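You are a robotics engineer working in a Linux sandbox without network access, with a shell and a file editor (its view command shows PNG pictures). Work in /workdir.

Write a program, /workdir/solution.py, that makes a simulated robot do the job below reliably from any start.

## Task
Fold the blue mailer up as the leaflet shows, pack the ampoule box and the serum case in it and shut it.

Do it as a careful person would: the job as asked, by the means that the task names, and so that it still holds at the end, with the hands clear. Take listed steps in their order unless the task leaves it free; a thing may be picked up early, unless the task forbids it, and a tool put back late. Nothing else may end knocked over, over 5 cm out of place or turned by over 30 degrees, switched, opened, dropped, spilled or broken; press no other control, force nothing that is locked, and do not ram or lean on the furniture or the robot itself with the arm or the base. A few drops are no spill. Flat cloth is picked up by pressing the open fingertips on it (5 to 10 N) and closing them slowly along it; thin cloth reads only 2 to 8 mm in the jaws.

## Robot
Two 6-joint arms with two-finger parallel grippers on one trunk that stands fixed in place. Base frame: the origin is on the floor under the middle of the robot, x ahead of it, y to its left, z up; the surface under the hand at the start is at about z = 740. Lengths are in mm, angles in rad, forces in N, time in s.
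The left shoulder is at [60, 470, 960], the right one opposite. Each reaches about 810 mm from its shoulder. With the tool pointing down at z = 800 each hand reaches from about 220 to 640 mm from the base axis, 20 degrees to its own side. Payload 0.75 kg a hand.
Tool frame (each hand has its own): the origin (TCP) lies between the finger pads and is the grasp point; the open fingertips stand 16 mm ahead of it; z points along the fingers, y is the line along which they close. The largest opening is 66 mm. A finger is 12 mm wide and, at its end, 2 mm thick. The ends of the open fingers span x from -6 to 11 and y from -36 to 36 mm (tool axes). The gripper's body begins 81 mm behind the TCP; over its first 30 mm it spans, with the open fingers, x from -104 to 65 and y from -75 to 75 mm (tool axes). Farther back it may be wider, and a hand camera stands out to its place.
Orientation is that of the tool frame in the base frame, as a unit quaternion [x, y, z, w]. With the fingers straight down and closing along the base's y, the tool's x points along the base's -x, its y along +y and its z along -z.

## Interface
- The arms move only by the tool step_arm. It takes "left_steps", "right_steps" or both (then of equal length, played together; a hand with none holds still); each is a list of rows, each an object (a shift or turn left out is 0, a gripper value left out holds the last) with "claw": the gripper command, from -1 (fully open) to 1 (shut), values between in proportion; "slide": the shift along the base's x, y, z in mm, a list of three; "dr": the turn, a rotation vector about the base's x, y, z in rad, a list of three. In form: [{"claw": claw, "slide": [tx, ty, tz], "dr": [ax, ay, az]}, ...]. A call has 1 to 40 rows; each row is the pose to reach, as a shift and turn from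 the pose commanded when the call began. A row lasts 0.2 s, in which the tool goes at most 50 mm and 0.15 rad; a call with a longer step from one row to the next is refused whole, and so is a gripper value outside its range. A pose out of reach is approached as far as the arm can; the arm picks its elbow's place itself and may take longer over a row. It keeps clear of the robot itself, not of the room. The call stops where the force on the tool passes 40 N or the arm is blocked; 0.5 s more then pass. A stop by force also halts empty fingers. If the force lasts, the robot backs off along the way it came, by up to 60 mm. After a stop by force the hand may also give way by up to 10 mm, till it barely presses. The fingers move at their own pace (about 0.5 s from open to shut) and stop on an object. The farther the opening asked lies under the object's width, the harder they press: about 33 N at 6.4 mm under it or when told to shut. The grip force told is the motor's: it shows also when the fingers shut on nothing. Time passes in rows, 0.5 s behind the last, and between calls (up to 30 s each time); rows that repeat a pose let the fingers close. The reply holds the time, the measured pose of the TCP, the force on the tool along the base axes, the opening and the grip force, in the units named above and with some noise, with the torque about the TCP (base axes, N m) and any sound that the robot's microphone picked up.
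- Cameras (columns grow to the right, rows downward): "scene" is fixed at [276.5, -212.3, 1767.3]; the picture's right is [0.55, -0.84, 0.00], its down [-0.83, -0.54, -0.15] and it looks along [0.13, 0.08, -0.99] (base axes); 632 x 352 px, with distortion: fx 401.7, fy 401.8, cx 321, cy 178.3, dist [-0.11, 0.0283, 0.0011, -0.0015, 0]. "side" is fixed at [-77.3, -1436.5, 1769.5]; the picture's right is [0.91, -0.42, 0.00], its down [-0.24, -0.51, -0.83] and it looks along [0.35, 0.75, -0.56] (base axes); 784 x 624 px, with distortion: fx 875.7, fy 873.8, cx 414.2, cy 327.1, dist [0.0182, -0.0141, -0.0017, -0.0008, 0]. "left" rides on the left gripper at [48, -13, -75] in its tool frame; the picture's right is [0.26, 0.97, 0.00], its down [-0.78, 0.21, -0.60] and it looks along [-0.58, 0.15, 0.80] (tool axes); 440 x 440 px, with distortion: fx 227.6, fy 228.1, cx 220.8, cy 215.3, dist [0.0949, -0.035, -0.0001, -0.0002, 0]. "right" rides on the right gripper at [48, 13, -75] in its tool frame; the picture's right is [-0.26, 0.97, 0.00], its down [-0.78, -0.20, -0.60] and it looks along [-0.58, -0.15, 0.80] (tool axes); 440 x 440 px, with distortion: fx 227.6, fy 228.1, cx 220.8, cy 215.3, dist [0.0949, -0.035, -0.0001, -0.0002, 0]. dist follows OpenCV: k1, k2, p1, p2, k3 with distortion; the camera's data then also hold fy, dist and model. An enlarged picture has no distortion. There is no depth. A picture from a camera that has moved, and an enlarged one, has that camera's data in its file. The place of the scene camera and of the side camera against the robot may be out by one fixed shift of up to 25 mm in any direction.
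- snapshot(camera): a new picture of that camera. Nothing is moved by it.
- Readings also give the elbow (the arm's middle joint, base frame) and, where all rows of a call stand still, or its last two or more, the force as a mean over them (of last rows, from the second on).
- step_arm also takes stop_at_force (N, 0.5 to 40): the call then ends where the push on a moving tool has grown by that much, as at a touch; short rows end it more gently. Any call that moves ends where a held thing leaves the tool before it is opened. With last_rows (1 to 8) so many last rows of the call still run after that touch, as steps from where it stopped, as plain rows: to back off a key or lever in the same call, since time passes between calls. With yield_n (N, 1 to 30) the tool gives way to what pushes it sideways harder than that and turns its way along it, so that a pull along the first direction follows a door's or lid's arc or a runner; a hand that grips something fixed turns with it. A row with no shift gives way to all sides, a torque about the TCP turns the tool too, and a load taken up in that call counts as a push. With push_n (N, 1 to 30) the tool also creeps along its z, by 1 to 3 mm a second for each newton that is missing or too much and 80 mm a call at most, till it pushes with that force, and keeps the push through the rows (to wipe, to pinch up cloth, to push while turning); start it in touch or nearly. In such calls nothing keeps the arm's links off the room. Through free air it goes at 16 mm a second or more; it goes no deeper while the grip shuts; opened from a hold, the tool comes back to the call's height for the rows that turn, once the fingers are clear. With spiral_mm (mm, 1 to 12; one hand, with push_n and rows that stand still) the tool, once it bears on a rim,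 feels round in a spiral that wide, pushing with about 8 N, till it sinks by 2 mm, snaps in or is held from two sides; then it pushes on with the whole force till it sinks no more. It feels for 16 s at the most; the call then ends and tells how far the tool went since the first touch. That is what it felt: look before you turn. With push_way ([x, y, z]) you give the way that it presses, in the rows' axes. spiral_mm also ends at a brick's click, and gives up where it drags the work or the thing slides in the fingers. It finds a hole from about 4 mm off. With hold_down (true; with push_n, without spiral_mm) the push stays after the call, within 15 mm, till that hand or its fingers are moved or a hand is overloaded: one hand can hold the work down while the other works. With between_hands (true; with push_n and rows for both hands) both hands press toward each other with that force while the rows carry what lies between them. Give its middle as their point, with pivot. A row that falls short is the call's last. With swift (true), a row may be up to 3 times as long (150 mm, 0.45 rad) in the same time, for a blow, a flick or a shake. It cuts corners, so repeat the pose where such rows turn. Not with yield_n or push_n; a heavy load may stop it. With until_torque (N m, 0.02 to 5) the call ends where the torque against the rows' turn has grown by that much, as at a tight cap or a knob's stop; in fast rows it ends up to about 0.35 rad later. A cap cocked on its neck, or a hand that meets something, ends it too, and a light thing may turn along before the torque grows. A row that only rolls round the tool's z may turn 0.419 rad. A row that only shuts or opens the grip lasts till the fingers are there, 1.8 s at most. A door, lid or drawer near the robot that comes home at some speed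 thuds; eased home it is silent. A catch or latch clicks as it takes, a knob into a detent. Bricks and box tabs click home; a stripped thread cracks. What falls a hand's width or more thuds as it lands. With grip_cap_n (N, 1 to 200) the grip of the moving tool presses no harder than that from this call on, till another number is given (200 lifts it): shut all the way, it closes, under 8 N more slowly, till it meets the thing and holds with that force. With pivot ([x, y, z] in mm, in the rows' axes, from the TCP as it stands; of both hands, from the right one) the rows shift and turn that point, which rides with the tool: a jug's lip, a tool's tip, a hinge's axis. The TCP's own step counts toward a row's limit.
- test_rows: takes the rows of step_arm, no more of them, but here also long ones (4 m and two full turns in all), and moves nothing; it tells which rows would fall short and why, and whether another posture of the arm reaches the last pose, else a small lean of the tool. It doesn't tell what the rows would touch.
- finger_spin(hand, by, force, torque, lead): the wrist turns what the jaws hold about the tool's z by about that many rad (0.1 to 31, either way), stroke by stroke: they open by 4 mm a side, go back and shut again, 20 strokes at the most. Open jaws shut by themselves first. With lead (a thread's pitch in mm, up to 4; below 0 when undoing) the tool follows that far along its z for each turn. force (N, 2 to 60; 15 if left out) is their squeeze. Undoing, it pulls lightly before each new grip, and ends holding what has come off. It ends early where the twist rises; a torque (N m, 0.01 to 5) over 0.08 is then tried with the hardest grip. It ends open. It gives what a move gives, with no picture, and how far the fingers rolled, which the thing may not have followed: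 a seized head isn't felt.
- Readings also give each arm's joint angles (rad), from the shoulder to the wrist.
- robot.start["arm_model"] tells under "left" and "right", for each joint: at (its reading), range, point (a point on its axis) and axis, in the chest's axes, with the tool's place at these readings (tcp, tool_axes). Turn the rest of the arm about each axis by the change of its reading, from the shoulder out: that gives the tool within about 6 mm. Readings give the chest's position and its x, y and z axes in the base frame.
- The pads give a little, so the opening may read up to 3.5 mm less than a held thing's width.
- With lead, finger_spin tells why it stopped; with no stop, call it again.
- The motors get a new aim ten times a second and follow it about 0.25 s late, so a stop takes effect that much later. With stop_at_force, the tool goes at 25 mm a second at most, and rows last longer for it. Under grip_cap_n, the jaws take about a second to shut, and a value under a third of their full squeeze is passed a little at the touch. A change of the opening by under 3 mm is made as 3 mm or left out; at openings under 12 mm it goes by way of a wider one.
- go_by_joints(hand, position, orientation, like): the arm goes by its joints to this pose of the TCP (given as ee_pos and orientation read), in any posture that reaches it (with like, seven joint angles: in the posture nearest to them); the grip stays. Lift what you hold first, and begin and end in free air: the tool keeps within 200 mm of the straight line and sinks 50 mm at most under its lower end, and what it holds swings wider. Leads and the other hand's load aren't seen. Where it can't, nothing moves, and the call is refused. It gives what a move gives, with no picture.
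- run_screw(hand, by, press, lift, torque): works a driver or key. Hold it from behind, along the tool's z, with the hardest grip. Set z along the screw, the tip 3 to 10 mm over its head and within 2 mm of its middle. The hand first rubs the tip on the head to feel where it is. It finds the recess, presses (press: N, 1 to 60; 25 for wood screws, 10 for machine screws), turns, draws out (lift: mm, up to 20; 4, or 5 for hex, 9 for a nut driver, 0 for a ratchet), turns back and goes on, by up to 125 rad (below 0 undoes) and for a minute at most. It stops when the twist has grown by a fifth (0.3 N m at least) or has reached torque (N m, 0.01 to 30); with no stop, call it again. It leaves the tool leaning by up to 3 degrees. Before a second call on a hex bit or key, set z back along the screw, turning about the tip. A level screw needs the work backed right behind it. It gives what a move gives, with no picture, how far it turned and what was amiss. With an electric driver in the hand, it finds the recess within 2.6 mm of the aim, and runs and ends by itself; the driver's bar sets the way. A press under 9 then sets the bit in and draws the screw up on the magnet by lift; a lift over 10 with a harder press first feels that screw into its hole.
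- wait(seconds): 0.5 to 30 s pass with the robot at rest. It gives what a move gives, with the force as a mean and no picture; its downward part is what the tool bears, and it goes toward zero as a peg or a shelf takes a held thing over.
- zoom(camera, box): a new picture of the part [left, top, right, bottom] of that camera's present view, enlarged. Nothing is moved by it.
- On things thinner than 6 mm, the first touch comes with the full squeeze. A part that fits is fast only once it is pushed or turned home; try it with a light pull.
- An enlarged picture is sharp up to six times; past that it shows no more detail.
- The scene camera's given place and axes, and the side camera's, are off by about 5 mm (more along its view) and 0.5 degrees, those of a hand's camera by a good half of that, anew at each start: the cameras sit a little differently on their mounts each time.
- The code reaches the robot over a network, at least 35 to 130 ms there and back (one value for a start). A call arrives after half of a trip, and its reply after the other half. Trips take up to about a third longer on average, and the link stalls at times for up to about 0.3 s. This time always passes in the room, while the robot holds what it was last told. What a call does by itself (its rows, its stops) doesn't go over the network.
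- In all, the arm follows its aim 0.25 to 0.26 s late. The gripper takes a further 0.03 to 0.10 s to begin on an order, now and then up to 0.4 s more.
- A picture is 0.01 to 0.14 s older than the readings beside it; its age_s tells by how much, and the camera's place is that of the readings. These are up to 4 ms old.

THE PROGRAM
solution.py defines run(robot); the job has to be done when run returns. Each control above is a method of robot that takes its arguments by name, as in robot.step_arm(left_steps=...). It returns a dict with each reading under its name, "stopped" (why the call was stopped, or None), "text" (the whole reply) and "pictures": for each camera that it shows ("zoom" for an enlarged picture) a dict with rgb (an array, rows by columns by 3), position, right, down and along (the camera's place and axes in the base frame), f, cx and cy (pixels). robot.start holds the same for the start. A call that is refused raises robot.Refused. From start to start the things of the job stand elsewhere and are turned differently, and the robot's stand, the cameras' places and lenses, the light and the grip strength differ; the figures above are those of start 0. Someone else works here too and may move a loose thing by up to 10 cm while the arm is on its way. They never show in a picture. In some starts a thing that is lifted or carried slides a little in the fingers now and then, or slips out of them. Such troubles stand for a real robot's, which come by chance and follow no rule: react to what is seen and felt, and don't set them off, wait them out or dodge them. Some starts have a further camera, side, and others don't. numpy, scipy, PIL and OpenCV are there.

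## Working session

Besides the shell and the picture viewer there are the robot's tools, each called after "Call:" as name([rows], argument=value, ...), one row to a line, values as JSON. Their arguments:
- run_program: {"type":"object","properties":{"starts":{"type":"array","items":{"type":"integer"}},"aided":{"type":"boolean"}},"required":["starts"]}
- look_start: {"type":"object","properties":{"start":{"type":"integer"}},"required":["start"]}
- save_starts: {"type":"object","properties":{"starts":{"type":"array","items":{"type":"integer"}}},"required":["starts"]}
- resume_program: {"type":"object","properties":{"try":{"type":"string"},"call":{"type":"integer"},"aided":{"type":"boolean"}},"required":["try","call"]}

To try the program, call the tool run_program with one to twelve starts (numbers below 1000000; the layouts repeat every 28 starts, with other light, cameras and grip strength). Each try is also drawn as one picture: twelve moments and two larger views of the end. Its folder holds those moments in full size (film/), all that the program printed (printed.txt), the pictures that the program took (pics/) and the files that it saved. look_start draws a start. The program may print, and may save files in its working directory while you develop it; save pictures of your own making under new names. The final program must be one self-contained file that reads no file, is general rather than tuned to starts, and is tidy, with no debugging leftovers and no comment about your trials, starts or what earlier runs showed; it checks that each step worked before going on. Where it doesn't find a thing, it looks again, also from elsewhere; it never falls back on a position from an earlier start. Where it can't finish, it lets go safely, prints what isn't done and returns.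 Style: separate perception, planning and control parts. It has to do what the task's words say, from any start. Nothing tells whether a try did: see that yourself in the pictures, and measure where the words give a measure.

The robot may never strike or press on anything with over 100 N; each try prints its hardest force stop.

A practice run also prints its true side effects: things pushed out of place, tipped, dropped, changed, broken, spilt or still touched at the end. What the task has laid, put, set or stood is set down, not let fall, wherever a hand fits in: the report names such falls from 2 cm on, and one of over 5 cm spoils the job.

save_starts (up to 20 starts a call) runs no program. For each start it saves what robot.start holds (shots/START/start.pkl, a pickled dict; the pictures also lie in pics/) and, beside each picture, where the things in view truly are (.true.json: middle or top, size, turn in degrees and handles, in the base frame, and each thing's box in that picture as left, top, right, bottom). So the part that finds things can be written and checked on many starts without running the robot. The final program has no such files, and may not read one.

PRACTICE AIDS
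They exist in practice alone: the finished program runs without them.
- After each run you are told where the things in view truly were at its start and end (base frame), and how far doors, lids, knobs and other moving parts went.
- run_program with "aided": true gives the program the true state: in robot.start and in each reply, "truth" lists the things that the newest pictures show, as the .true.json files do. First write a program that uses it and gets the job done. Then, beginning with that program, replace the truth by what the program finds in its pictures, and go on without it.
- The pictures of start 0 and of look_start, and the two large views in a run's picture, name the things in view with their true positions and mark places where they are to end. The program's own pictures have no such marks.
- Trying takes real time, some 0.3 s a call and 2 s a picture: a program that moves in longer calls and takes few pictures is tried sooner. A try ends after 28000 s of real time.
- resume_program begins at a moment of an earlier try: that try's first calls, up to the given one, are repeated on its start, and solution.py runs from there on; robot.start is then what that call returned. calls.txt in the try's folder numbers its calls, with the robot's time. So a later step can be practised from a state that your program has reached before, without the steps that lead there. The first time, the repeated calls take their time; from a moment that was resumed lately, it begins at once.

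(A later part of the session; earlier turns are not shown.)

Call:
run_program(starts=[71,76,77,78,80,84,86,87,88,107], aided=false)

```text
start 71: the program ran to its end; ended at 1572 s after 697 calls; force stops 0; side effects: none; picture: runs/082_start71/film.png
truly, at the start (base frame, mm): blue mailer middle [362.0, -185.0, 741.0], turned -127.0 degrees; ampoule box middle [489.0, 125.0, 749.0], turned 122.0 degrees; blue mailer inside top [365.0, -187.0, 743.0], turned -127.0 degrees; serum case middle [343.0, -498.0, 749.0], turned -6.0 degrees; blue mailer left front ear middle [361.0, -39.0, 741.0], turned to -0.0 degrees (shut 90.0, open 0.0); blue mailer front wall middle [291.0, -132.0, 741.0], turned to 0.0 degrees (shut 90.0, open 0.0); blue mailer left outer wall middle [436.0, -86.0, 741.0], turned to -0.0 degrees (shut 90.0, open 0.0); blue mailer left wall top middle [457.0, -59.0, 741.0], turned to 0.0 degrees (shut 90.0, open 0.0); blue mailer left inner wall middle [477.0, -32.0, 741.0], turned to 0.0 degrees (shut 90.0, open 0.0); blue mailer right lid wing middle [443.0, -376.0, 741.0], turned to 0.0 degrees (shut 90.0, open 0.0); blue mailer right front ear middle [222.0, -225.0, 741.0], turned to -0.0 degrees (shut 90.0, open 0.0); blue mailer right back ear middle [363.0, -331.0, 741.0], turned to 0.0 degrees (shut 90.0, open 0.0); blue mailer lid middle [504.0, -291.0, 741.0], turned to -0.0 degrees (shut 90.0, open 0.0); blue mailer left back ear middle [502.0, -145.0, 741.0], turned to 0.0 degrees (shut 90.0, open 0.0); blue mailer tuck flap middle [572.0, -342.0, 741.0], turned to -0.0 degrees (shut 90.0, open 0.0); blue mailer right outer wall middle [288.0, -284.0, 741.0], turned to -0.0 degrees (shut 90.0, open 0.0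)
truly, at the end (base frame, mm): blue mailer middle [371.0, -57.0, 741.0], turned -91.0 degrees; ampoule box middle [376.0, -14.0, 752.0], turned -180.0 degrees; blue mailer inside top [375.0, -57.0, 743.0], turned -91.0 degrees; serum case middle [378.0, -82.0, 752.0], turned 178.0 degrees; element middle [310.0, 455.0, 762.0], turned -90.0 degrees; clogged element middle [460.0, 460.0, 762.0], turned -90.0 degrees; scrap tray middle [357.0, 284.0, 755.0], turned -88.0 degrees; blue mailer right wall top middle [369.0, -147.0, 802.0], turned to 93.6 degrees (shut 90.0, open 0.0); blue mailer right outer wall middle [369.0, -151.0, 772.0], turned to 89.6 degrees (shut 90.0, open 0.0); blue mailer right front ear middle [336.0, -147.0, 771.0], turned to 89.5 degrees (shut 90.0, open 0.0); blue mailer right lid wing middle [369.0, -139.0, 778.0], turned to 90.6 degrees (shut 90.0, open 0.0); blue mailer right inner wall middle [369.0, -144.0, 772.0], turned to 85.7 degrees (shut 90.0, open 0.0); blue mailer right back ear middle [401.0, -148.0, 770.0], turned to 89.5 degrees (shut 90.0, open 0.0); filter dome middle [500.0, 750.0, 790.0], turned -90.0 degrees; blue mailer lid middle [371.0, -57.0, 800.0], turned to 91.1 degrees (shut 90.0, open 0.0); demister leaflet middle [709.0, 530.0, 873.0], turned -90.0 degrees
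truly, parts that move: blue mailer left front ear turns from 90 (shut) to 0 (open) degrees: -0 at the start, -1.1 to 146.7 on the way, 89.5 at the end; blue mailer front wall turns from 90 (shut) to 0 (open) degrees: 0 at the start, 0 to 134.8 on the way, 89.1 at the end; blue mailer left outer wall turns from 90 (shut) to 0 (open) degrees: -0 at the start, -2.2 to 90.4 on the way, 89.6 at the end; blue mailer left wall top turns from 90 (shut) to 0 (open) degrees: 0 at the start, 0 to 99.6 on the way, 94.6 at the end; blue mailer left inner wall turns from 90 (shut) to 0 (open) degrees: 0 at the start, 0 to 109 on the way, 84.7 at the end; blue mailer right lid wing turns from 90 (shut) to 0 (open) degrees: 0 at the start, -5.6 to 172 on the way, 90.6 at the end; blue mailer right front ear turns from 90 (shut) to 0 (open) degrees: -0 at the start, -1.1 to 145.2 on the way, 89.5 at the end; blue mailer right back ear turns from 90 (shut) to 0 (open) degrees: 0 at the start, -1.2 to 145.2 on the way, 89.5 at the end
The mailer is folded, packed and shut.

start 76: the program ran to its end; ended at 3064 s after 1361 calls; force stops 0; side effects: none; picture: runs/082_start76/film.png
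truly, at the start (base frame, mm): blue mailer middle [370.0, -158.0, 741.0], turned -89.0 degrees; ampoule box middle [496.0, 89.0, 749.0], turned 160.0 degrees; blue mailer inside top [374.0, -158.0, 743.0], turned -89.0 degrees; serum case middle [339.0, -447.0, 749.0], turned -158.0 degrees; blue mailer left front ear middle [279.0, -44.0, 741.0], turned to -0.0 degrees (shut 90.0, open 0.0); blue mailer left outer wall middle [367.0, -34.0, 741.0], turned to -0.0 degrees (shut 90.0, open 0.0); blue mailer left wall top middle [366.0, 0.0, 741.0], turned to 0.0 degrees (shut 90.0, open 0.0); blue mailer left inner wall middle [365.0, 33.0, 741.0], turned to 0.0 degrees (shut 90.0, open 0.0); blue mailer front wall middle [280.0, -160.0, 741.0], turned to 0.0 degrees (shut 90.0, open 0.0); blue mailer left back ear middle [455.0, -40.0, 741.0], turned to 0.0 degrees (shut 90.0, open 0.0); blue mailer right front ear middle [284.0, -276.0, 741.0], turned to -0.0 degrees (shut 90.0, open 0.0); blue mailer right wall top middle [373.0, -316.0, 741.0], turned to 0.0 degrees (shut 90.0, open 0.0); blue mailer right inner wall middle [374.0, -349.0, 741.0], turned to 0.0 degrees (shut 90.0, open 0.0); blue mailer right outer wall middle [373.0, -282.0, 741.0], turned to -0.0 degrees (shut 90.0, open 0.0); blue mailer back wall middle [459.0, -156.0, 741.0], turned to -0.0 degrees (shut 90.0, open 0.0); blue mailer right back ear middle [461.0, -272.0, 741.0], turned to 0.0 degrees (shut 90.0, open 0.0)
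truly, at the end (base frame, mm): blue mailer middle [378.0, -71.0, 741.0], turned -74.0 degrees; ampoule box middle [371.0, -14.0, 752.0], turned -165.0 degrees; blue mailer inside top [381.0, -70.0, 743.0], turned -74.0 degrees; serum case middle [391.0, -92.0, 752.0], turned 19.0 degrees; scrap tray middle [360.0, 410.0, 755.0], turned -90.0 degrees; element middle [310.0, 555.0, 762.0], turned -90.0 degrees; clogged element middle [460.0, 560.0, 762.0], turned -90.0 degrees; blue mailer right lid wing middle [398.0, -148.0, 824.0], turned to 95.4 degrees (shut 90.0, open 0.0); blue mailer right wall top middle [402.0, -158.0, 802.0], turned to 92.9 degrees (shut 90.0, open 0.0); blue mailer right front ear middle [370.0, -167.0, 771.0], turned to 89.5 degrees (shut 90.0, open 0.0); blue mailer right outer wall middle [403.0, -161.0, 772.0], turned to 89.6 degrees (shut 90.0, open 0.0); blue mailer tuck flap middle [324.0, -86.0, 870.0], turned to 55.7 degrees (shut 90.0, open 0.0); blue mailer right inner wall middle [401.0, -154.0, 772.0], turned to 86.5 degrees (shut 90.0, open 0.0); blue mailer right back ear middle [433.0, -149.0, 770.0], turned to 89.5 degrees (shut 90.0, open 0.0); blue mailer lid middle [391.0, -67.0, 840.0], turned to 48.1 degrees (shut 90.0, open 0.0); blue mailer front wall middle [321.0, -87.0, 772.0], turned to 89.5 degrees (shut 90.0, open 0.0)
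truly, parts that move: blue mailer left front ear turns from 90 (shut) to 0 (open) degrees: -0 at the start, -0.1 to 147.5 on the way, 89.5 at the end; blue mailer left outer wall turns from 90 (shut) to 0 (open) degrees: -0 at the start, -2.1 to 90.4 on the way, 89.6 at the end; blue mailer left wall top turns from 90 (shut) to 0 (open) degrees: 0 at the start, -0.7 to 99.3 on the way, 84.3 at the end; blue mailer left inner wall turns from 90 (shut) to 0 (open) degrees: 0 at the start, 0 to 109.2 on the way, 94.9 at the end; blue mailer front wall turns from 90 (shut) to 0 (open) degrees: 0 at the start, 0 to 133.9 on the way, 89.5 at the end; blue mailer left back ear turns from 90 (shut) to 0 (open) degrees: 0 at the start, -1.2 to 155.6 on the way, 89.5 at the end; blue mailer right front ear turns from 90 (shut) to 0 (open) degrees: -0 at the start, -0.1 to 144.5 on the way, 89.5 at the end; blue mailer right wall top turns from 90 (shut) to 0 (open) degrees: 0 at the start, 0 to 99.4 on the way, 92.9 at the end
Stopped while shutting the lid: it did not come out right.
Not done: shutting the lid.

start 77: the program ran to its end; ended at 1585 s after 698 calls; force stops 0; side effects: none; picture: runs/082_start77/film.png
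truly, at the start (base frame, mm): blue mailer middle [296.0, -135.0, 741.0], turned -99.0 degrees; ampoule box middle [489.0, 150.0, 749.0], turned -90.0 degrees; blue mailer inside top [300.0, -135.0, 743.0], turned -99.0 degrees; serum case middle [274.0, -495.0, 749.0], turned -145.0 degrees; blue mailer left outer wall middle [316.0, -12.0, 741.0], turned to -0.0 degrees (shut 90.0, open 0.0); blue mailer left wall top middle [321.0, 21.0, 741.0], turned to 0.0 degrees (shut 90.0, open 0.0); blue mailer left front ear middle [227.0, -6.0, 741.0], turned to -0.0 degrees (shut 90.0, open 0.0); blue mailer left inner wall middle [326.0, 54.0, 741.0], turned to 0.0 degrees (shut 90.0, open 0.0); blue mailer left back ear middle [402.0, -34.0, 741.0], turned to 0.0 degrees (shut 90.0, open 0.0); blue mailer front wall middle [208.0, -120.0, 741.0], turned to 0.0 degrees (shut 90.0, open 0.0); blue mailer back wall middle [385.0, -149.0, 741.0], turned to -0.0 degrees (shut 90.0, open 0.0); blue mailer left lid wing middle [489.0, -60.0, 741.0], turned to 0.0 degrees (shut 90.0, open 0.0); blue mailer lid middle [471.0, -163.0, 741.0], turned to -0.0 degrees (shut 90.0, open 0.0); blue mailer right front ear middle [191.0, -235.0, 741.0], turned to -0.0 degrees (shut 90.0, open 0.0); blue mailer right outer wall middle [276.0, -257.0, 741.0], turned to -0.0 degrees (shut 90.0, open 0.0); blue mailer right back ear middle [365.0, -263.0, 741.0], turned to 0.0 degrees (shut 90.0, open 0.0)
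truly, at the end (base frame, mm): blue mailer middle [367.0, -56.0, 742.0], turned -95.0 degrees; ampoule box middle [379.0, -15.0, 752.0], turned 170.0 degrees; blue mailer inside top [371.0, -56.0, 743.0], turned -95.0 degrees; serum case middle [369.0, -83.0, 752.0], turned -4.0 degrees; element middle [260.0, 505.0, 762.0], turned -90.0 degrees; clogged element middle [410.0, 510.0, 762.0], turned -90.0 degrees; scrap tray middle [310.0, 360.0, 755.0], turned -90.0 degrees; blue mailer right wall top middle [359.0, -146.0, 802.0], turned to 93.7 degrees (shut 90.0, open 0.0); blue mailer right outer wall middle [358.0, -149.0, 772.0], turned to 89.6 degrees (shut 90.0, open 0.0); blue mailer right front ear middle [326.0, -143.0, 771.0], turned to 89.5 degrees (shut 90.0, open 0.0); blue mailer right back ear middle [391.0, -149.0, 770.0], turned to 89.5 degrees (shut 90.0, open 0.0); blue mailer right lid wing middle [360.0, -137.0, 778.0], turned to 90.8 degrees (shut 90.0, open 0.0); blue mailer right inner wall middle [359.0, -142.0, 772.0], turned to 85.7 degrees (shut 90.0, open 0.0); demister leaflet middle [659.0, 580.0, 873.0], turned -90.0 degrees; blue mailer lid middle [368.0, -56.0, 800.0], turned to 91.5 degrees (shut 90.0, open 0.0); filter dome middle [450.0, 800.0, 790.0], turned -90.0 degrees
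truly, parts that move: blue mailer left outer wall turns from 90 (shut) to 0 (open) degrees: -0 at the start, -1.5 to 90.4 on the way, 89.6 at the end; blue mailer left wall top turns from 90 (shut) to 0 (open) degrees: 0 at the start, -4 to 97.9 on the way, 94.8 at the end; blue mailer left front ear turns from 90 (shut) to 0 (open) degrees: -0 at the start, -0.3 to 148 on the way, 89.5 at the end; blue mailer left inner wall turns from 90 (shut) to 0 (open) degrees: 0 at the start, 0 to 110.3 on the way, 84.4 at the end; blue mailer left back ear turns from 90 (shut) to 0 (open) degrees: 0 at the start, -0.4 to 149.2 on the way, 89.5 at the end; blue mailer front wall turns from 90 (shut) to 0 (open) degrees: 0 at the start, 0 to 134.1 on the way, 89.6 at the end; blue mailer back wall turns from 90 (shut) to 0 (open) degrees: -0 at the start, -0 to 91.3 on the way, 90.8 at the end; blue mailer left lid wing turns from 90 (shut) to 0 (open) degrees: 0 at the start, -0.5 to 172 on the way, 90.6 at the end
The mailer is folded, packed and shut.

start 78: the program ran to its end; ended at 1593 s after 715 calls; force stops 0; side effects: none; picture: runs/082_start78/film.png
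truly, at the start (base frame, mm): blue mailer middle [348.0, -91.0, 741.0], turned -62.0 degrees; ampoule box middle [343.0, 208.0, 749.0], turned 130.0 degrees; blue mailer inside top [351.0, -89.0, 743.0], turned -62.0 degrees; serum case middle [368.0, -472.0, 749.0], turned -166.0 degrees; blue mailer right inner wall middle [438.0, -260.0, 741.0], turned to 0.0 degrees (shut 90.0, open 0.0); blue mailer right wall top middle [422.0, -230.0, 741.0], turned to 0.0 degrees (shut 90.0, open 0.0); blue mailer right outer wall middle [406.0, -201.0, 741.0], turned to -0.0 degrees (shut 90.0, open 0.0); blue mailer left wall top middle [273.0, 48.0, 741.0], turned to 0.0 degrees (shut 90.0, open 0.0); blue mailer right front ear middle [325.0, -235.0, 741.0], turned to -0.0 degrees (shut 90.0, open 0.0); blue mailer left inner wall middle [258.0, 77.0, 741.0], turned to 0.0 degrees (shut 90.0, open 0.0); blue mailer left outer wall middle [289.0, 18.0, 741.0], turned to -0.0 degrees (shut 90.0, open 0.0); blue mailer left back ear middle [371.0, 53.0, 741.0], turned to 0.0 degrees (shut 90.0, open 0.0); blue mailer left front ear middle [215.0, -30.0, 741.0], turned to -0.0 degrees (shut 90.0, open 0.0); blue mailer right back ear middle [480.0, -152.0, 741.0], turned to 0.0 degrees (shut 90.0, open 0.0); blue mailer left lid wing middle [456.0, 85.0, 741.0], turned to 0.0 degrees (shut 90.0, open 0.0); blue mailer back wall middle [427.0, -49.0, 741.0], turned to -0.0 degrees (shut 90.0, open 0.0)
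truly, at the end (base frame, mm): blue mailer middle [377.0, -56.0, 742.0], turned -94.0 degrees; ampoule box middle [388.0, -19.0, 752.0], turned -6.0 degrees; blue mailer inside top [381.0, -56.0, 743.0], turned -94.0 degrees; serum case middle [378.0, -90.0, 752.0], turned -4.0 degrees; scrap tray middle [360.0, 410.0, 755.0], turned -90.0 degrees; element middle [310.0, 555.0, 762.0], turned -90.0 degrees; clogged element middle [460.0, 560.0, 762.0], turned -90.0 degrees; blue mailer right wall top middle [370.0, -146.0, 803.0], turned to 84.1 degrees (shut 90.0, open 0.0); blue mailer right outer wall middle [370.0, -149.0, 772.0], turned to 89.6 degrees (shut 90.0, open 0.0); blue mailer right front ear middle [337.0, -143.0, 771.0], turned to 89.5 degrees (shut 90.0, open 0.0); blue mailer right inner wall middle [370.0, -142.0, 773.0], turned to 95.1 degrees (shut 90.0, open 0.0); blue mailer right lid wing middle [371.0, -137.0, 778.0], turned to 91.1 degrees (shut 90.0, open 0.0); blue mailer right back ear middle [402.0, -148.0, 770.0], turned to 89.5 degrees (shut 90.0, open 0.0); blue mailer lid middle [377.0, -56.0, 800.0], turned to 91.1 degrees (shut 90.0, open 0.0)
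truly, parts that move: blue mailer right inner wall turns from 90 (shut) to 0 (open) degrees: 0 at the start, 0 to 110.9 on the way, 95.1 at the end; blue mailer right wall top turns from 90 (shut) to 0 (open) degrees: 0 at the start, 0 to 98.8 on the way, 84.1 at the end; blue mailer right outer wall turns from 90 (shut) to 0 (open) degrees: -0 at the start, -0.1 to 101.7 on the way, 89.6 at the end; blue mailer left wall top turns from 90 (shut) to 0 (open) degrees: 0 at the start, -1 to 99.3 on the way, 94.9 at the end; blue mailer right front ear turns from 90 (shut) to 0 (open) degrees: -0 at the start, -0 to 139.5 on the way, 89.5 at the end; blue mailer left inner wall turns from 90 (shut) to 0 (open) degrees: 0 at the start, 0 to 109.7 on the way, 84.4 at the end; blue mailer left outer wall turns from 90 (shut) to 0 (open) degrees: -0 at the start, -1.9 to 90.4 on the way, 89.6 at the end; blue mailer left back ear turns from 90 (shut) to 0 (open) degrees: 0 at the start, -0.3 to 152.1 on the way, 89.5 at the end
The mailer is folded, packed and shut.

start 80: the program ran to its end; ended at 1592 s after 706 calls; force stops 0; side effects: none; picture: runs/082_start80/film.png
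truly, at the start (base frame, mm): blue mailer middle [330.0, -38.0, 741.0], turned -78.0 degrees; ampoule box middle [514.0, 231.0, 749.0], turned 35.0 degrees; blue mailer inside top [334.0, -37.0, 743.0], turned -78.0 degrees; serum case middle [545.0, -447.0, 749.0], turned 122.0 degrees; blue mailer right wall top middle [364.0, -192.0, 741.0], turned to 0.0 degrees (shut 90.0, open 0.0); blue mailer right inner wall middle [371.0, -225.0, 741.0], turned to 0.0 degrees (shut 90.0, open 0.0); blue mailer right outer wall middle [356.0, -159.0, 741.0], turned to -0.0 degrees (shut 90.0, open 0.0); blue mailer right back ear middle [441.0, -133.0, 741.0], turned to 0.0 degrees (shut 90.0, open 0.0); blue mailer right front ear middle [269.0, -170.0, 741.0], turned to -0.0 degrees (shut 90.0, open 0.0); blue mailer left outer wall middle [304.0, 83.0, 741.0], turned to -0.0 degrees (shut 90.0, open 0.0); blue mailer left front ear middle [219.0, 57.0, 741.0], turned to -0.0 degrees (shut 90.0, open 0.0); blue mailer left wall top middle [296.0, 116.0, 741.0], turned to 0.0 degrees (shut 90.0, open 0.0); blue mailer left inner wall middle [289.0, 149.0, 741.0], turned to 0.0 degrees (shut 90.0, open 0.0); blue mailer right lid wing middle [527.0, -102.0, 741.0], turned to 0.0 degrees (shut 90.0, open 0.0); blue mailer back wall middle [418.0, -19.0, 741.0], turned to -0.0 degrees (shut 90.0, open 0.0); blue mailer front wall middle [243.0, -57.0, 741.0], turned to 0.0 degrees (shut 90.0, open 0.0)
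truly, at the end (base frame, mm): blue mailer middle [373.0, -55.0, 742.0], turned -97.0 degrees; ampoule box middle [383.0, -20.0, 752.0], turned -9.0 degrees; blue mailer inside top [377.0, -55.0, 743.0], turned -97.0 degrees; serum case middle [374.0, -86.0, 752.0], turned 174.0 degrees; scrap tray middle [360.0, 460.0, 755.0], turned -90.0 degrees; element middle [310.0, 605.0, 762.0], turned -90.0 degrees; clogged element middle [460.0, 610.0, 762.0], turned -90.0 degrees; blue mailer right wall top middle [362.0, -144.0, 802.0], turned to 91.2 degrees (shut 90.0, open 0.0); blue mailer right outer wall middle [362.0, -148.0, 772.0], turned to 89.6 degrees (shut 90.0, open 0.0); blue mailer right front ear middle [329.0, -140.0, 771.0], turned to 89.5 degrees (shut 90.0, open 0.0); blue mailer right back ear middle [394.0, -148.0, 770.0], turned to 89.5 degrees (shut 90.0, open 0.0); blue mailer right inner wall middle [362.0, -141.0, 772.0], turned to 88.1 degrees (shut 90.0, open 0.0); blue mailer right lid wing middle [363.0, -136.0, 778.0], turned to 91.9 degrees (shut 90.0, open 0.0); blue mailer lid middle [373.0, -55.0, 800.0], turned to 91.1 degrees (shut 90.0, open 0.0); blue mailer back wall middle [430.0, -62.0, 772.0], turned to 91.2 degrees (shut 90.0, open 0.0)
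truly, parts that move: blue mailer right wall top turns from 90 (shut) to 0 (open) degrees: 0 at the start, 0 to 99.5 on the way, 91.2 at the end; blue mailer right inner wall turns from 90 (shut) to 0 (open) degrees: 0 at the start, 0 to 109.2 on the way, 88.1 at the end; blue mailer right outer wall turns from 90 (shut) to 0 (open) degrees: -0 at the start, -0.2 to 102.1 on the way, 89.6 at the end; blue mailer right back ear turns from 90 (shut) to 0 (open) degrees: 0 at the start, -1.1 to 141.8 on the way, 89.5 at the end; blue mailer right front ear turns from 90 (shut) to 0 (open) degrees: -0 at the start, -0 to 142.9 on the way, 89.5 at the end; blue mailer left outer wall turns from 90 (shut) to 0 (open) degrees: -0 at the start, -1.6 to 90.4 on the way, 89.6 at the end; blue mailer left front ear turns from 90 (shut) to 0 (open) degrees: -0 at the start, -0.1 to 152.2 on the way, 89.5 at the end; blue mailer left wall top turns from 90 (shut) to 0 (open) degrees: 0 at the start, -3.4 to 98.6 on the way, 94.9 at the end
The mailer is folded, packed and shut.

start 84: the program ran to its end; ended at 1636 s after 735 calls; force stops 0; side effects: none; picture: runs/082_start84/film.png
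truly, at the start (base frame, mm): blue mailer middle [371.0, -151.0, 741.0], turned -114.0 degrees; ampoule box middle [436.0, 139.0, 749.0], turned 101.0 degrees; blue mailer inside top [374.0, -153.0, 743.0], turned -114.0 degrees; serum case middle [310.0, -441.0, 749.0], turned 141.0 degrees; blue mailer left front ear middle [336.0, -9.0, 741.0], turned to -0.0 degrees (shut 90.0, open 0.0); blue mailer left wall top middle [434.0, -6.0, 741.0], turned to 0.0 degrees (shut 90.0, open 0.0); blue mailer left outer wall middle [420.0, -37.0, 741.0], turned to -0.0 degrees (shut 90.0, open 0.0); blue mailer left inner wall middle [447.0, 24.0, 741.0], turned to 0.0 degrees (shut 90.0, open 0.0); blue mailer right inner wall middle [294.0, -326.0, 741.0], turned to 0.0 degrees (shut 90.0, open 0.0); blue mailer right wall top middle [307.0, -296.0, 741.0], turned to 0.0 degrees (shut 90.0, open 0.0); blue mailer right back ear middle [405.0, -293.0, 741.0], turned to 0.0 degrees (shut 90.0, open 0.0); blue mailer right outer wall middle [321.0, -265.0, 741.0], turned to -0.0 degrees (shut 90.0, open 0.0); blue mailer front wall middle [289.0, -115.0, 741.0], turned to 0.0 degrees (shut 90.0, open 0.0); blue mailer left back ear middle [498.0, -80.0, 741.0], turned to 0.0 degrees (shut 90.0, open 0.0); blue mailer right lid wing middle [492.0, -318.0, 741.0], turned to 0.0 degrees (shut 90.0, open 0.0); blue mailer right front ear middle [243.0, -222.0, 741.0], turned to -0.0 degrees (shut 90.0, open 0.0)
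truly, at the end (base frame, mm): blue mailer middle [371.0, -56.0, 741.0], turned -94.0 degrees; ampoule box middle [379.0, -19.0, 752.0], turned 177.0 degrees; blue mailer inside top [375.0, -56.0, 743.0], turned -94.0 degrees; serum case middle [374.0, -91.0, 752.0], turned -3.0 degrees; scrap tray middle [360.0, 410.0, 755.0], turned -90.0 degrees; element middle [310.0, 555.0, 762.0], turned -90.0 degrees; clogged element middle [460.0, 560.0, 762.0], turned -90.0 degrees; blue mailer right wall top middle [365.0, -146.0, 803.0], turned to 88.7 degrees (shut 90.0, open 0.0); blue mailer right outer wall middle [365.0, -149.0, 772.0], turned to 89.5 degrees (shut 90.0, open 0.0); blue mailer right front ear middle [332.0, -143.0, 771.0], turned to 89.5 degrees (shut 90.0, open 0.0); blue mailer right inner wall middle [365.0, -142.0, 773.0], turned to 90.6 degrees (shut 90.0, open 0.0); blue mailer right lid wing middle [366.0, -138.0, 778.0], turned to 90.1 degrees (shut 90.0, open 0.0); blue mailer right back ear middle [397.0, -148.0, 770.0], turned to 89.5 degrees (shut 90.0, open 0.0); blue mailer lid middle [372.0, -56.0, 800.0], turned to 91.1 degrees (shut 90.0, open 0.0); blue mailer left wall top middle [378.0, 34.0, 802.0], turned to 94.3 degrees (shut 90.0, open 0.0)
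truly, parts that move: blue mailer left front ear turns from 90 (shut) to 0 (open) degrees: -0 at the start, -0 to 150.7 on the way, 89.5 at the end; blue mailer left wall top turns from 90 (shut) to 0 (open) degrees: 0 at the start, -0.2 to 99.3 on the way, 94.3 at the end; blue mailer left outer wall turns from 90 (shut) to 0 (open) degrees: -0 at the start, -2 to 90.4 on the way, 89.6 at the end; blue mailer left inner wall turns from 90 (shut) to 0 (open) degrees: 0 at the start, 0 to 108.9 on the way, 84.9 at the end; blue mailer right inner wall turns from 90 (shut) to 0 (open) degrees: 0 at the start, 0 to 108.7 on the way, 90.6 at the end; blue mailer right wall top turns from 90 (shut) to 0 (open) degrees: 0 at the start, 0 to 99.6 on the way, 88.7 at the end; blue mailer right back ear turns from 90 (shut) to 0 (open) degrees: 0 at the start, -1.1 to 140.2 on the way, 89.5 at the end; blue mailer right outer wall turns from 90 (shut) to 0 (open) degrees: -0 at the start, -0.1 to 100.9 on the way, 89.5 at the end
The mailer is folded, packed and shut.

start 86: the program ran to its end; ended at 1657 s after 784 calls; force stops 0; side effects: none; picture: runs/082_start86/film.png
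truly, at the start (base frame, mm): blue mailer middle [336.0, -222.0, 741.0], turned -57.0 degrees; ampoule box middle [390.0, 78.0, 749.0], turned -21.0 degrees; blue mailer inside top [339.0, -220.0, 743.0], turned -57.0 degrees; serum case middle [243.0, -462.0, 749.0], turned 47.0 degrees; blue mailer left back ear middle [348.0, -77.0, 741.0], turned to 0.0 degrees (shut 90.0, open 0.0); blue mailer left lid wing middle [430.0, -38.0, 741.0], turned to 0.0 degrees (shut 90.0, open 0.0); blue mailer left wall top middle [251.0, -89.0, 741.0], turned to 0.0 degrees (shut 90.0, open 0.0); blue mailer left inner wall middle [233.0, -61.0, 741.0], turned to 0.0 degrees (shut 90.0, open 0.0); blue mailer left outer wall middle [269.0, -118.0, 741.0], turned to -0.0 degrees (shut 90.0, open 0.0); blue mailer back wall middle [411.0, -174.0, 741.0], turned to -0.0 degrees (shut 90.0, open 0.0); blue mailer lid middle [485.0, -127.0, 741.0], turned to -0.0 degrees (shut 90.0, open 0.0); blue mailer tuck flap middle [556.0, -82.0, 741.0], turned to -0.0 degrees (shut 90.0, open 0.0); blue mailer left front ear middle [199.0, -172.0, 741.0], turned to -0.0 degrees (shut 90.0, open 0.0); blue mailer right front ear middle [324.0, -368.0, 741.0], turned to -0.0 degrees (shut 90.0, open 0.0); blue mailer right inner wall middle [439.0, -383.0, 741.0], turned to 0.0 degrees (shut 90.0, open 0.0); blue mailer right wall top middle [421.0, -355.0, 741.0], turned to 0.0 degrees (shut 90.0, open 0.0)
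truly, at the end (base frame, mm): blue mailer middle [366.0, -62.0, 741.0], turned -96.0 degrees; ampoule box middle [378.0, -21.0, 752.0], turned -12.0 degrees; blue mailer inside top [370.0, -62.0, 743.0], turned -96.0 degrees; serum case middle [364.0, -89.0, 752.0], turned 174.0 degrees; element middle [260.0, 505.0, 762.0], turned -90.0 degrees; scrap tray middle [310.0, 360.0, 755.0], turned -90.0 degrees; clogged element middle [410.0, 510.0, 762.0], turned -90.0 degrees; blue mailer right wall top middle [356.0, -152.0, 802.0], turned to 93.1 degrees (shut 90.0, open 0.0); blue mailer right outer wall middle [356.0, -155.0, 772.0], turned to 89.6 degrees (shut 90.0, open 0.0); blue mailer right back ear middle [388.0, -155.0, 770.0], turned to 89.5 degrees (shut 90.0, open 0.0); blue mailer right front ear middle [323.0, -148.0, 771.0], turned to 89.5 degrees (shut 90.0, open 0.0); blue mailer right lid wing middle [357.0, -143.0, 778.0], turned to 90.5 degrees (shut 90.0, open 0.0); blue mailer right inner wall middle [356.0, -148.0, 772.0], turned to 86.2 degrees (shut 90.0, open 0.0); demister leaflet middle [659.0, 580.0, 873.0], turned -90.0 degrees; blue mailer lid middle [366.0, -62.0, 800.0], turned to 91.1 degrees (shut 90.0, open 0.0); filter dome middle [450.0, 800.0, 790.0], turned -90.0 degrees
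truly, parts that move: blue mailer left back ear turns from 90 (shut) to 0 (open) degrees: 0 at the start, -1.2 to 155.6 on the way, 89.5 at the end; blue mailer left lid wing turns from 90 (shut) to 0 (open) degrees: 0 at the start, 0 to 172 on the way, 91.2 at the end; blue mailer left wall top turns from 90 (shut) to 0 (open) degrees: 0 at the start, -0.3 to 99.4 on the way, 94.8 at the end; blue mailer left inner wall turns from 90 (shut) to 0 (open) degrees: 0 at the start, 0 to 109.7 on the way, 84.9 at the end; blue mailer left outer wall turns from 90 (shut) to 0 (open) degrees: -0 at the start, -2 to 90.4 on the way, 89.6 at the end; blue mailer back wall turns from 90 (shut) to 0 (open) degrees: -0 at the start, -0 to 92.3 on the way, 91.2 at the end; blue mailer lid turns from 90 (shut) to 0 (open) degrees: -0 at the start, -2.5 to 91.1 on the way, 91.1 at the end; blue mailer tuck flap turns from 90 (shut) to 0 (open) degrees: -0 at the start, -0.2 to 102.2 on the way, 88.5 at the end
The mailer is folded, packed and shut.

start 87: the program ran to its end; ended at 1255 s after 524 calls; force stops 0; side effects: none; picture: runs/082_start87/film.png
truly, at the start (base frame, mm): blue mailer middle [347.0, -172.0, 741.0], turned -93.0 degrees; ampoule box middle [290.0, 148.0, 749.0], turned -17.0 degrees; blue mailer inside top [351.0, -172.0, 743.0], turned -93.0 degrees; serum case middle [419.0, -503.0, 749.0], turned -91.0 degrees; blue mailer left front ear middle [265.0, -51.0, 741.0], turned to -0.0 degrees (shut 90.0, open 0.0); blue mailer left wall top middle [356.0, -15.0, 741.0], turned to 0.0 degrees (shut 90.0, open 0.0); blue mailer left outer wall middle [354.0, -48.0, 741.0], turned to -0.0 degrees (shut 90.0, open 0.0);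 blue mailer left inner wall middle [357.0, 19.0, 741.0], turned to 0.0 degrees (shut 90.0, open 0.0); blue mailer front wall middle [258.0, -167.0, 741.0], turned to 0.0 degrees (shut 90.0, open 0.0); blue mailer left back ear middle [441.0, -61.0, 741.0], turned to 0.0 degrees (shut 90.0, open 0.0); blue mailer back wall middle [437.0, -177.0, 741.0], turned to -0.0 degrees (shut 90.0, open 0.0); blue mailer right inner wall middle [337.0, -363.0, 741.0], turned to 0.0 degrees (shut 90.0, open 0.0); blue mailer right wall top middle [339.0, -330.0, 741.0], turned to 0.0 degrees (shut 90.0, open 0.0); blue mailer left lid wing middle [531.0, -77.0, 741.0], turned to 0.0 degrees (shut 90.0, open 0.0); blue mailer right outer wall middle [340.0, -296.0, 741.0], turned to -0.0 degrees (shut 90.0, open 0.0); blue mailer right front ear middle [253.0, -283.0, 741.0], turned to -0.0 degrees (shut 90.0, open 0.0)
truly, at the end (base frame, mm): blue mailer middle [381.0, -55.0, 741.0], turned -89.0 degrees; ampoule box middle [550.0, 249.0, 749.0], turned -135.0 degrees; blue mailer inside top [385.0, -55.0, 743.0], turned -89.0 degrees; serum case middle [419.0, -503.0, 749.0], turned -91.0 degrees; scrap tray middle [360.0, 410.0, 755.0], turned -90.0 degrees; element middle [310.0, 555.0, 762.0], turned -90.0 degrees; blue mailer right inner wall middle [385.0, -222.0, 804.0], turned to 6.3 degrees (shut 90.0, open 0.0); clogged element middle [460.0, 560.0, 762.0], turned -90.0 degrees; blue mailer right wall top middle [384.0, -202.0, 778.0], turned to 12.1 degrees (shut 90.0, open 0.0); blue mailer right front ear middle [335.0, -157.0, 778.0], turned to 65.8 degrees (shut 90.0, open 0.0); blue mailer right lid wing middle [500.0, -157.0, 846.0], turned to -2.3 degrees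 (shut 90.0, open 0.0); blue mailer right outer wall middle [383.0, -174.0, 759.0], turned to 33.9 degrees (shut 90.0, open 0.0); blue mailer right back ear middle [433.0, -151.0, 779.0], turned to 73.1 degrees (shut 90.0, open 0.0); blue mailer left inner wall middle [376.0, 135.0, 748.0], turned to 7.0 degrees (shut 90.0, open 0.0); blue mailer left wall top middle [377.0, 103.0, 742.0], turned to 5.0 degrees (shut 90.0, open 0.0); blue mailer tuck flap middle [537.0, -51.0, 919.0], turned to 0.0 degrees (shut 90.0, open 0.0)
truly, parts that move: blue mailer left front ear turns from 90 (shut) to 0 (open) degrees: -0 at the start, -1.2 to 148.5 on the way, 76.3 at the end; blue mailer left wall top turns from 90 (shut) to 0 (open) degrees: 0 at the start, -0.3 to 23.8 on the way, 5 at the end; blue mailer left outer wall turns from 90 (shut) to 0 (open) degrees: -0 at the start, -1.9 to 5.8 on the way, 0 at the end; blue mailer left inner wall turns from 90 (shut) to 0 (open) degrees: 0 at the start, 0 to 28.1 on the way, 7 at the end; blue mailer front wall turns from 90 (shut) to 0 (open) degrees: 0 at the start, 0 to 134.7 on the way, 68 at the end; blue mailer left back ear turns from 90 (shut) to 0 (open) degrees: 0 at the start, -1.1 to 153 on the way, 79.1 at the end; blue mailer back wall turns from 90 (shut) to 0 (open) degrees: -0 at the start, -0 to 90.1 on the way, 62 at the end; blue mailer right inner wall turns from 90 (shut) to 0 (open) degrees: 0 at the start, 0 to 18.2 on the way, 6.3 at the end
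Stopped while folding the right wall: it did not come out right.
Not done: folding the right wall; folding the left wall; packing the ampoule box; packing the serum case; folding the lid's flaps; shutting the lid.

start 88: the program ran to its end; ended at 1571 s after 694 calls; force stops 0; side effects: none; picture: runs/082_start88/film.png
truly, at the start (base frame, mm): blue mailer middle [302.0, -129.0, 741.0], turned -106.0 degrees; ampoule box middle [429.0, 147.0, 749.0], turned -157.0 degrees; blue mailer inside top [306.0, -131.0, 743.0], turned -106.0 degrees; serum case middle [283.0, -424.0, 749.0], turned 45.0 degrees; blue mailer left outer wall middle [336.0, -10.0, 741.0], turned to -0.0 degrees (shut 90.0, open 0.0); blue mailer left front ear middle [249.0, 7.0, 741.0], turned to -0.0 degrees (shut 90.0, open 0.0); blue mailer left wall top middle [346.0, 22.0, 741.0], turned to 0.0 degrees (shut 90.0, open 0.0); blue mailer left inner wall middle [355.0, 54.0, 741.0], turned to 0.0 degrees (shut 90.0, open 0.0); blue mailer front wall middle [216.0, -105.0, 741.0], turned to 0.0 degrees (shut 90.0, open 0.0); blue mailer left back ear middle [419.0, -42.0, 741.0], turned to 0.0 degrees (shut 90.0, open 0.0); blue mailer back wall middle [388.0, -154.0, 741.0], turned to -0.0 degrees (shut 90.0, open 0.0); blue mailer left lid wing middle [502.0, -79.0, 741.0], turned to 0.0 degrees (shut 90.0, open 0.0); blue mailer right front ear middle [185.0, -217.0, 741.0], turned to -0.0 degrees (shut 90.0, open 0.0); blue mailer right outer wall middle [267.0, -249.0, 741.0], turned to -0.0 degrees (shut 90.0, open 0.0); blue mailer lid middle [472.0, -179.0, 741.0], turned to -0.0 degrees (shut 90.0, open 0.0); blue mailer right back ear middle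 [354.0, -266.0, 741.0], turned to 0.0 degrees (shut 90.0, open 0.0)
truly, at the end (base frame, mm): blue mailer middle [371.0, -65.0, 741.0], turned -94.0 degrees; ampoule box middle [381.0, -21.0, 752.0], turned 172.0 degrees; blue mailer inside top [375.0, -65.0, 743.0], turned -94.0 degrees; serum case middle [372.0, -86.0, 752.0], turned 176.0 degrees; scrap tray middle [360.0, 410.0, 755.0], turned -90.0 degrees; element middle [310.0, 555.0, 762.0], turned -90.0 degrees; clogged element middle [460.0, 560.0, 762.0], turned -90.0 degrees; blue mailer right wall top middle [366.0, -155.0, 802.0], turned to 94.0 degrees (shut 90.0, open 0.0); blue mailer right outer wall middle [365.0, -158.0, 772.0], turned to 89.6 degrees (shut 90.0, open 0.0); blue mailer right front ear middle [332.0, -153.0, 771.0], turned to 89.5 degrees (shut 90.0, open 0.0); blue mailer right lid wing middle [366.0, -147.0, 778.0], turned to 90.5 degrees (shut 90.0, open 0.0); blue mailer right inner wall middle [366.0, -151.0, 772.0], turned to 85.3 degrees (shut 90.0, open 0.0); blue mailer right back ear middle [398.0, -157.0, 770.0], turned to 89.5 degrees (shut 90.0, open 0.0); blue mailer lid middle [372.0, -65.0, 800.0], turned to 91.1 degrees (shut 90.0, open 0.0); blue mailer front wall middle [312.0, -61.0, 772.0], turned to 89.1 degrees (shut 90.0, open 0.0); blue mailer tuck flap middle [315.0, -61.0, 771.0], turned to 88.5 degrees (shut 90.0, open 0.0)
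truly, parts that move: blue mailer left outer wall turns from 90 (shut) to 0 (open) degrees: -0 at the start, -1.6 to 90.4 on the way, 89.5 at the end; blue mailer left front ear turns from 90 (shut) to 0 (open) degrees: -0 at the start, -0.2 to 147.2 on the way, 89.5 at the end; blue mailer left wall top turns from 90 (shut) to 0 (open) degrees: 0 at the start, -2.2 to 99 on the way, 90.4 at the end; blue mailer left inner wall turns from 90 (shut) to 0 (open) degrees: 0 at the start, 0 to 108.2 on the way, 88.8 at the end; blue mailer front wall turns from 90 (shut) to 0 (open) degrees: 0 at the start, 0 to 134 on the way, 89.1 at the end; blue mailer left back ear turns from 90 (shut) to 0 (open) degrees: 0 at the start, -0.7 to 149.5 on the way, 89.5 at the end; blue mailer back wall turns from 90 (shut) to 0 (open) degrees: -0 at the start, -0 to 91.3 on the way, 91.2 at the end; blue mailer left lid wing turns from 90 (shut) to 0 (open) degrees: 0 at the start, -10.2 to 172 on the way, 91.2 at the end
The mailer is folded, packed and shut.

start 107: the program ran to its end; ended at 1723 s after 753 calls; force stops 2, the hardest at 40 N; side effects: none; picture: runs/082_start107/film.png
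truly, at the start (base frame, mm): blue mailer middle [330.0, -168.0, 741.0], turned -83.0 degrees; ampoule box middle [418.0, 161.0, 749.0], turned -40.0 degrees; blue mailer inside top [334.0, -168.0, 743.0], turned -83.0 degrees; serum case middle [371.0, -475.0, 749.0], turned 88.0 degrees; blue mailer left outer wall middle [315.0, -45.0, 741.0], turned to -0.0 degrees (shut 90.0, open 0.0); blue mailer left wall top middle [311.0, -11.0, 741.0], turned to 0.0 degrees (shut 90.0, open 0.0); blue mailer left front ear middle [229.0, -64.0, 741.0], turned to -0.0 degrees (shut 90.0, open 0.0); blue mailer left inner wall middle [307.0, 22.0, 741.0], turned to 0.0 degrees (shut 90.0, open 0.0); blue mailer right wall top middle [350.0, -325.0, 741.0], turned to 0.0 degrees (shut 90.0, open 0.0); blue mailer right inner wall middle [354.0, -358.0, 741.0], turned to 0.0 degrees (shut 90.0, open 0.0); blue mailer left back ear middle [404.0, -42.0, 741.0], turned to 0.0 degrees (shut 90.0, open 0.0); blue mailer right outer wall middle [345.0, -291.0, 741.0], turned to -0.0 degrees (shut 90.0, open 0.0); blue mailer right front ear middle [257.0, -294.0, 741.0], turned to -0.0 degrees (shut 90.0, open 0.0); blue mailer front wall middle [242.0, -179.0, 741.0], turned to 0.0 degrees (shut 90.0, open 0.0); blue mailer right back ear middle [432.0, -273.0, 741.0], turned to 0.0 degrees (shut 90.0, open 0.0); blue mailer back wall middle [419.0, -157.0, 741.0], turned to -0.0 degrees (shut 90.0, open 0.0)
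truly, at the end (base frame, mm): blue mailer middle [357.0, -58.0, 741.0], turned -88.0 degrees; ampoule box middle [362.0, -22.0, 752.0], turned -180.0 degrees; blue mailer inside top [361.0, -58.0, 743.0], turned -88.0 degrees; serum case middle [362.0, -85.0, 752.0], turned 1.0 degrees; scrap tray middle [360.0, 410.0, 755.0], turned -90.0 degrees; element middle [310.0, 555.0, 762.0], turned -90.0 degrees; clogged element middle [460.0, 560.0, 762.0], turned -90.0 degrees; blue mailer right wall top middle [359.0, -149.0, 802.0], turned to 92.6 degrees (shut 90.0, open 0.0); blue mailer right outer wall middle [360.0, -152.0, 772.0], turned to 89.6 degrees (shut 90.0, open 0.0); blue mailer right front ear middle [326.0, -150.0, 771.0], turned to 89.5 degrees (shut 90.0, open 0.0); blue mailer right inner wall middle [359.0, -145.0, 772.0], turned to 86.7 degrees (shut 90.0, open 0.0); blue mailer right lid wing middle [359.0, -140.0, 778.0], turned to 91.0 degrees (shut 90.0, open 0.0); blue mailer right back ear middle [392.0, -148.0, 770.0], turned to 89.5 degrees (shut 90.0, open 0.0); blue mailer lid middle [357.0, -58.0, 800.0], turned to 91.1 degrees (shut 90.0, open 0.0); blue mailer front wall middle [297.0, -60.0, 772.0], turned to 89.2 degrees (shut 90.0, open 0.0); blue mailer tuck flap middle [300.0, -60.0, 771.0], turned to 88.5 degrees (shut 90.0, open 0.0)
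truly, parts that move: blue mailer left outer wall turns from 90 (shut) to 0 (open) degrees: -0 at the start, -2.5 to 90.4 on the way, 89.6 at the end; blue mailer left wall top turns from 90 (shut) to 0 (open) degrees: 0 at the start, 0 to 99.6 on the way, 94.1 at the end; blue mailer left front ear turns from 90 (shut) to 0 (open) degrees: -0 at the start, -0.1 to 140.9 on the way, 89.5 at the end; blue mailer left inner wall turns from 90 (shut) to 0 (open) degrees: 0 at the start, 0 to 109.2 on the way, 85.1 at the end; blue mailer right wall top turns from 90 (shut) to 0 (open) degrees: 0 at the start, 0 to 98.1 on the way, 92.6 at the end; blue mailer right inner wall turns from 90 (shut) to 0 (open) degrees: 0 at the start, 0 to 110.9 on the way, 86.7 at the end; blue mailer left back ear turns from 90 (shut) to 0 (open) degrees: 0 at the start, -0.1 to 145.9 on the way, 89.5 at the end; blue mailer right outer wall turns from 90 (shut) to 0 (open) degrees: -0 at the start, -0.1 to 101.1 on the way, 89.6 at the end
The mailer is folded, packed and shut.
```

```bash
cd /workdir; for s in 76 87; do echo == $s; cat runs/082_start$s/printed.txt | tail -5; tail -4 runs/082_start$s/calls.txt | cut -c1-200; done; for s in 71 76 77 78 80 84 86 87 88 107; do echo $s $(grep -ci "left the tool\|slip\|thud" runs/082_start$s/calls.txt); done; ls -la --time-style=full-iso solution.py
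```

```text
== 76
Stopped while shutting the lid: it did not come out right.
Not done: shutting the lid.
1358 3055.6 s snapshot
1359 3058.7 s go_by_joints
1360 3062.7 s step_arm
1361 3063.6 s go_by_joints
== 87
Stopped while folding the right wall: it did not come out right.
Not done: folding the right wall; folding the left wall; packing the ampoule box; packing the serum case; folding the lid's flaps; shutting the lid.
521 1246.2 s go_by_joints
522 1248.6 s step_arm
523 1254.0 s step_arm
524 1254.8 s go_by_joints
71 0
76 0
77 0
78 0
80 0
84 0
86 0
87 0
88 0
107 0
-rw-r--r-- 1 agent agent 107014 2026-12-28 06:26:17.528837549 +0000 solution.py
```

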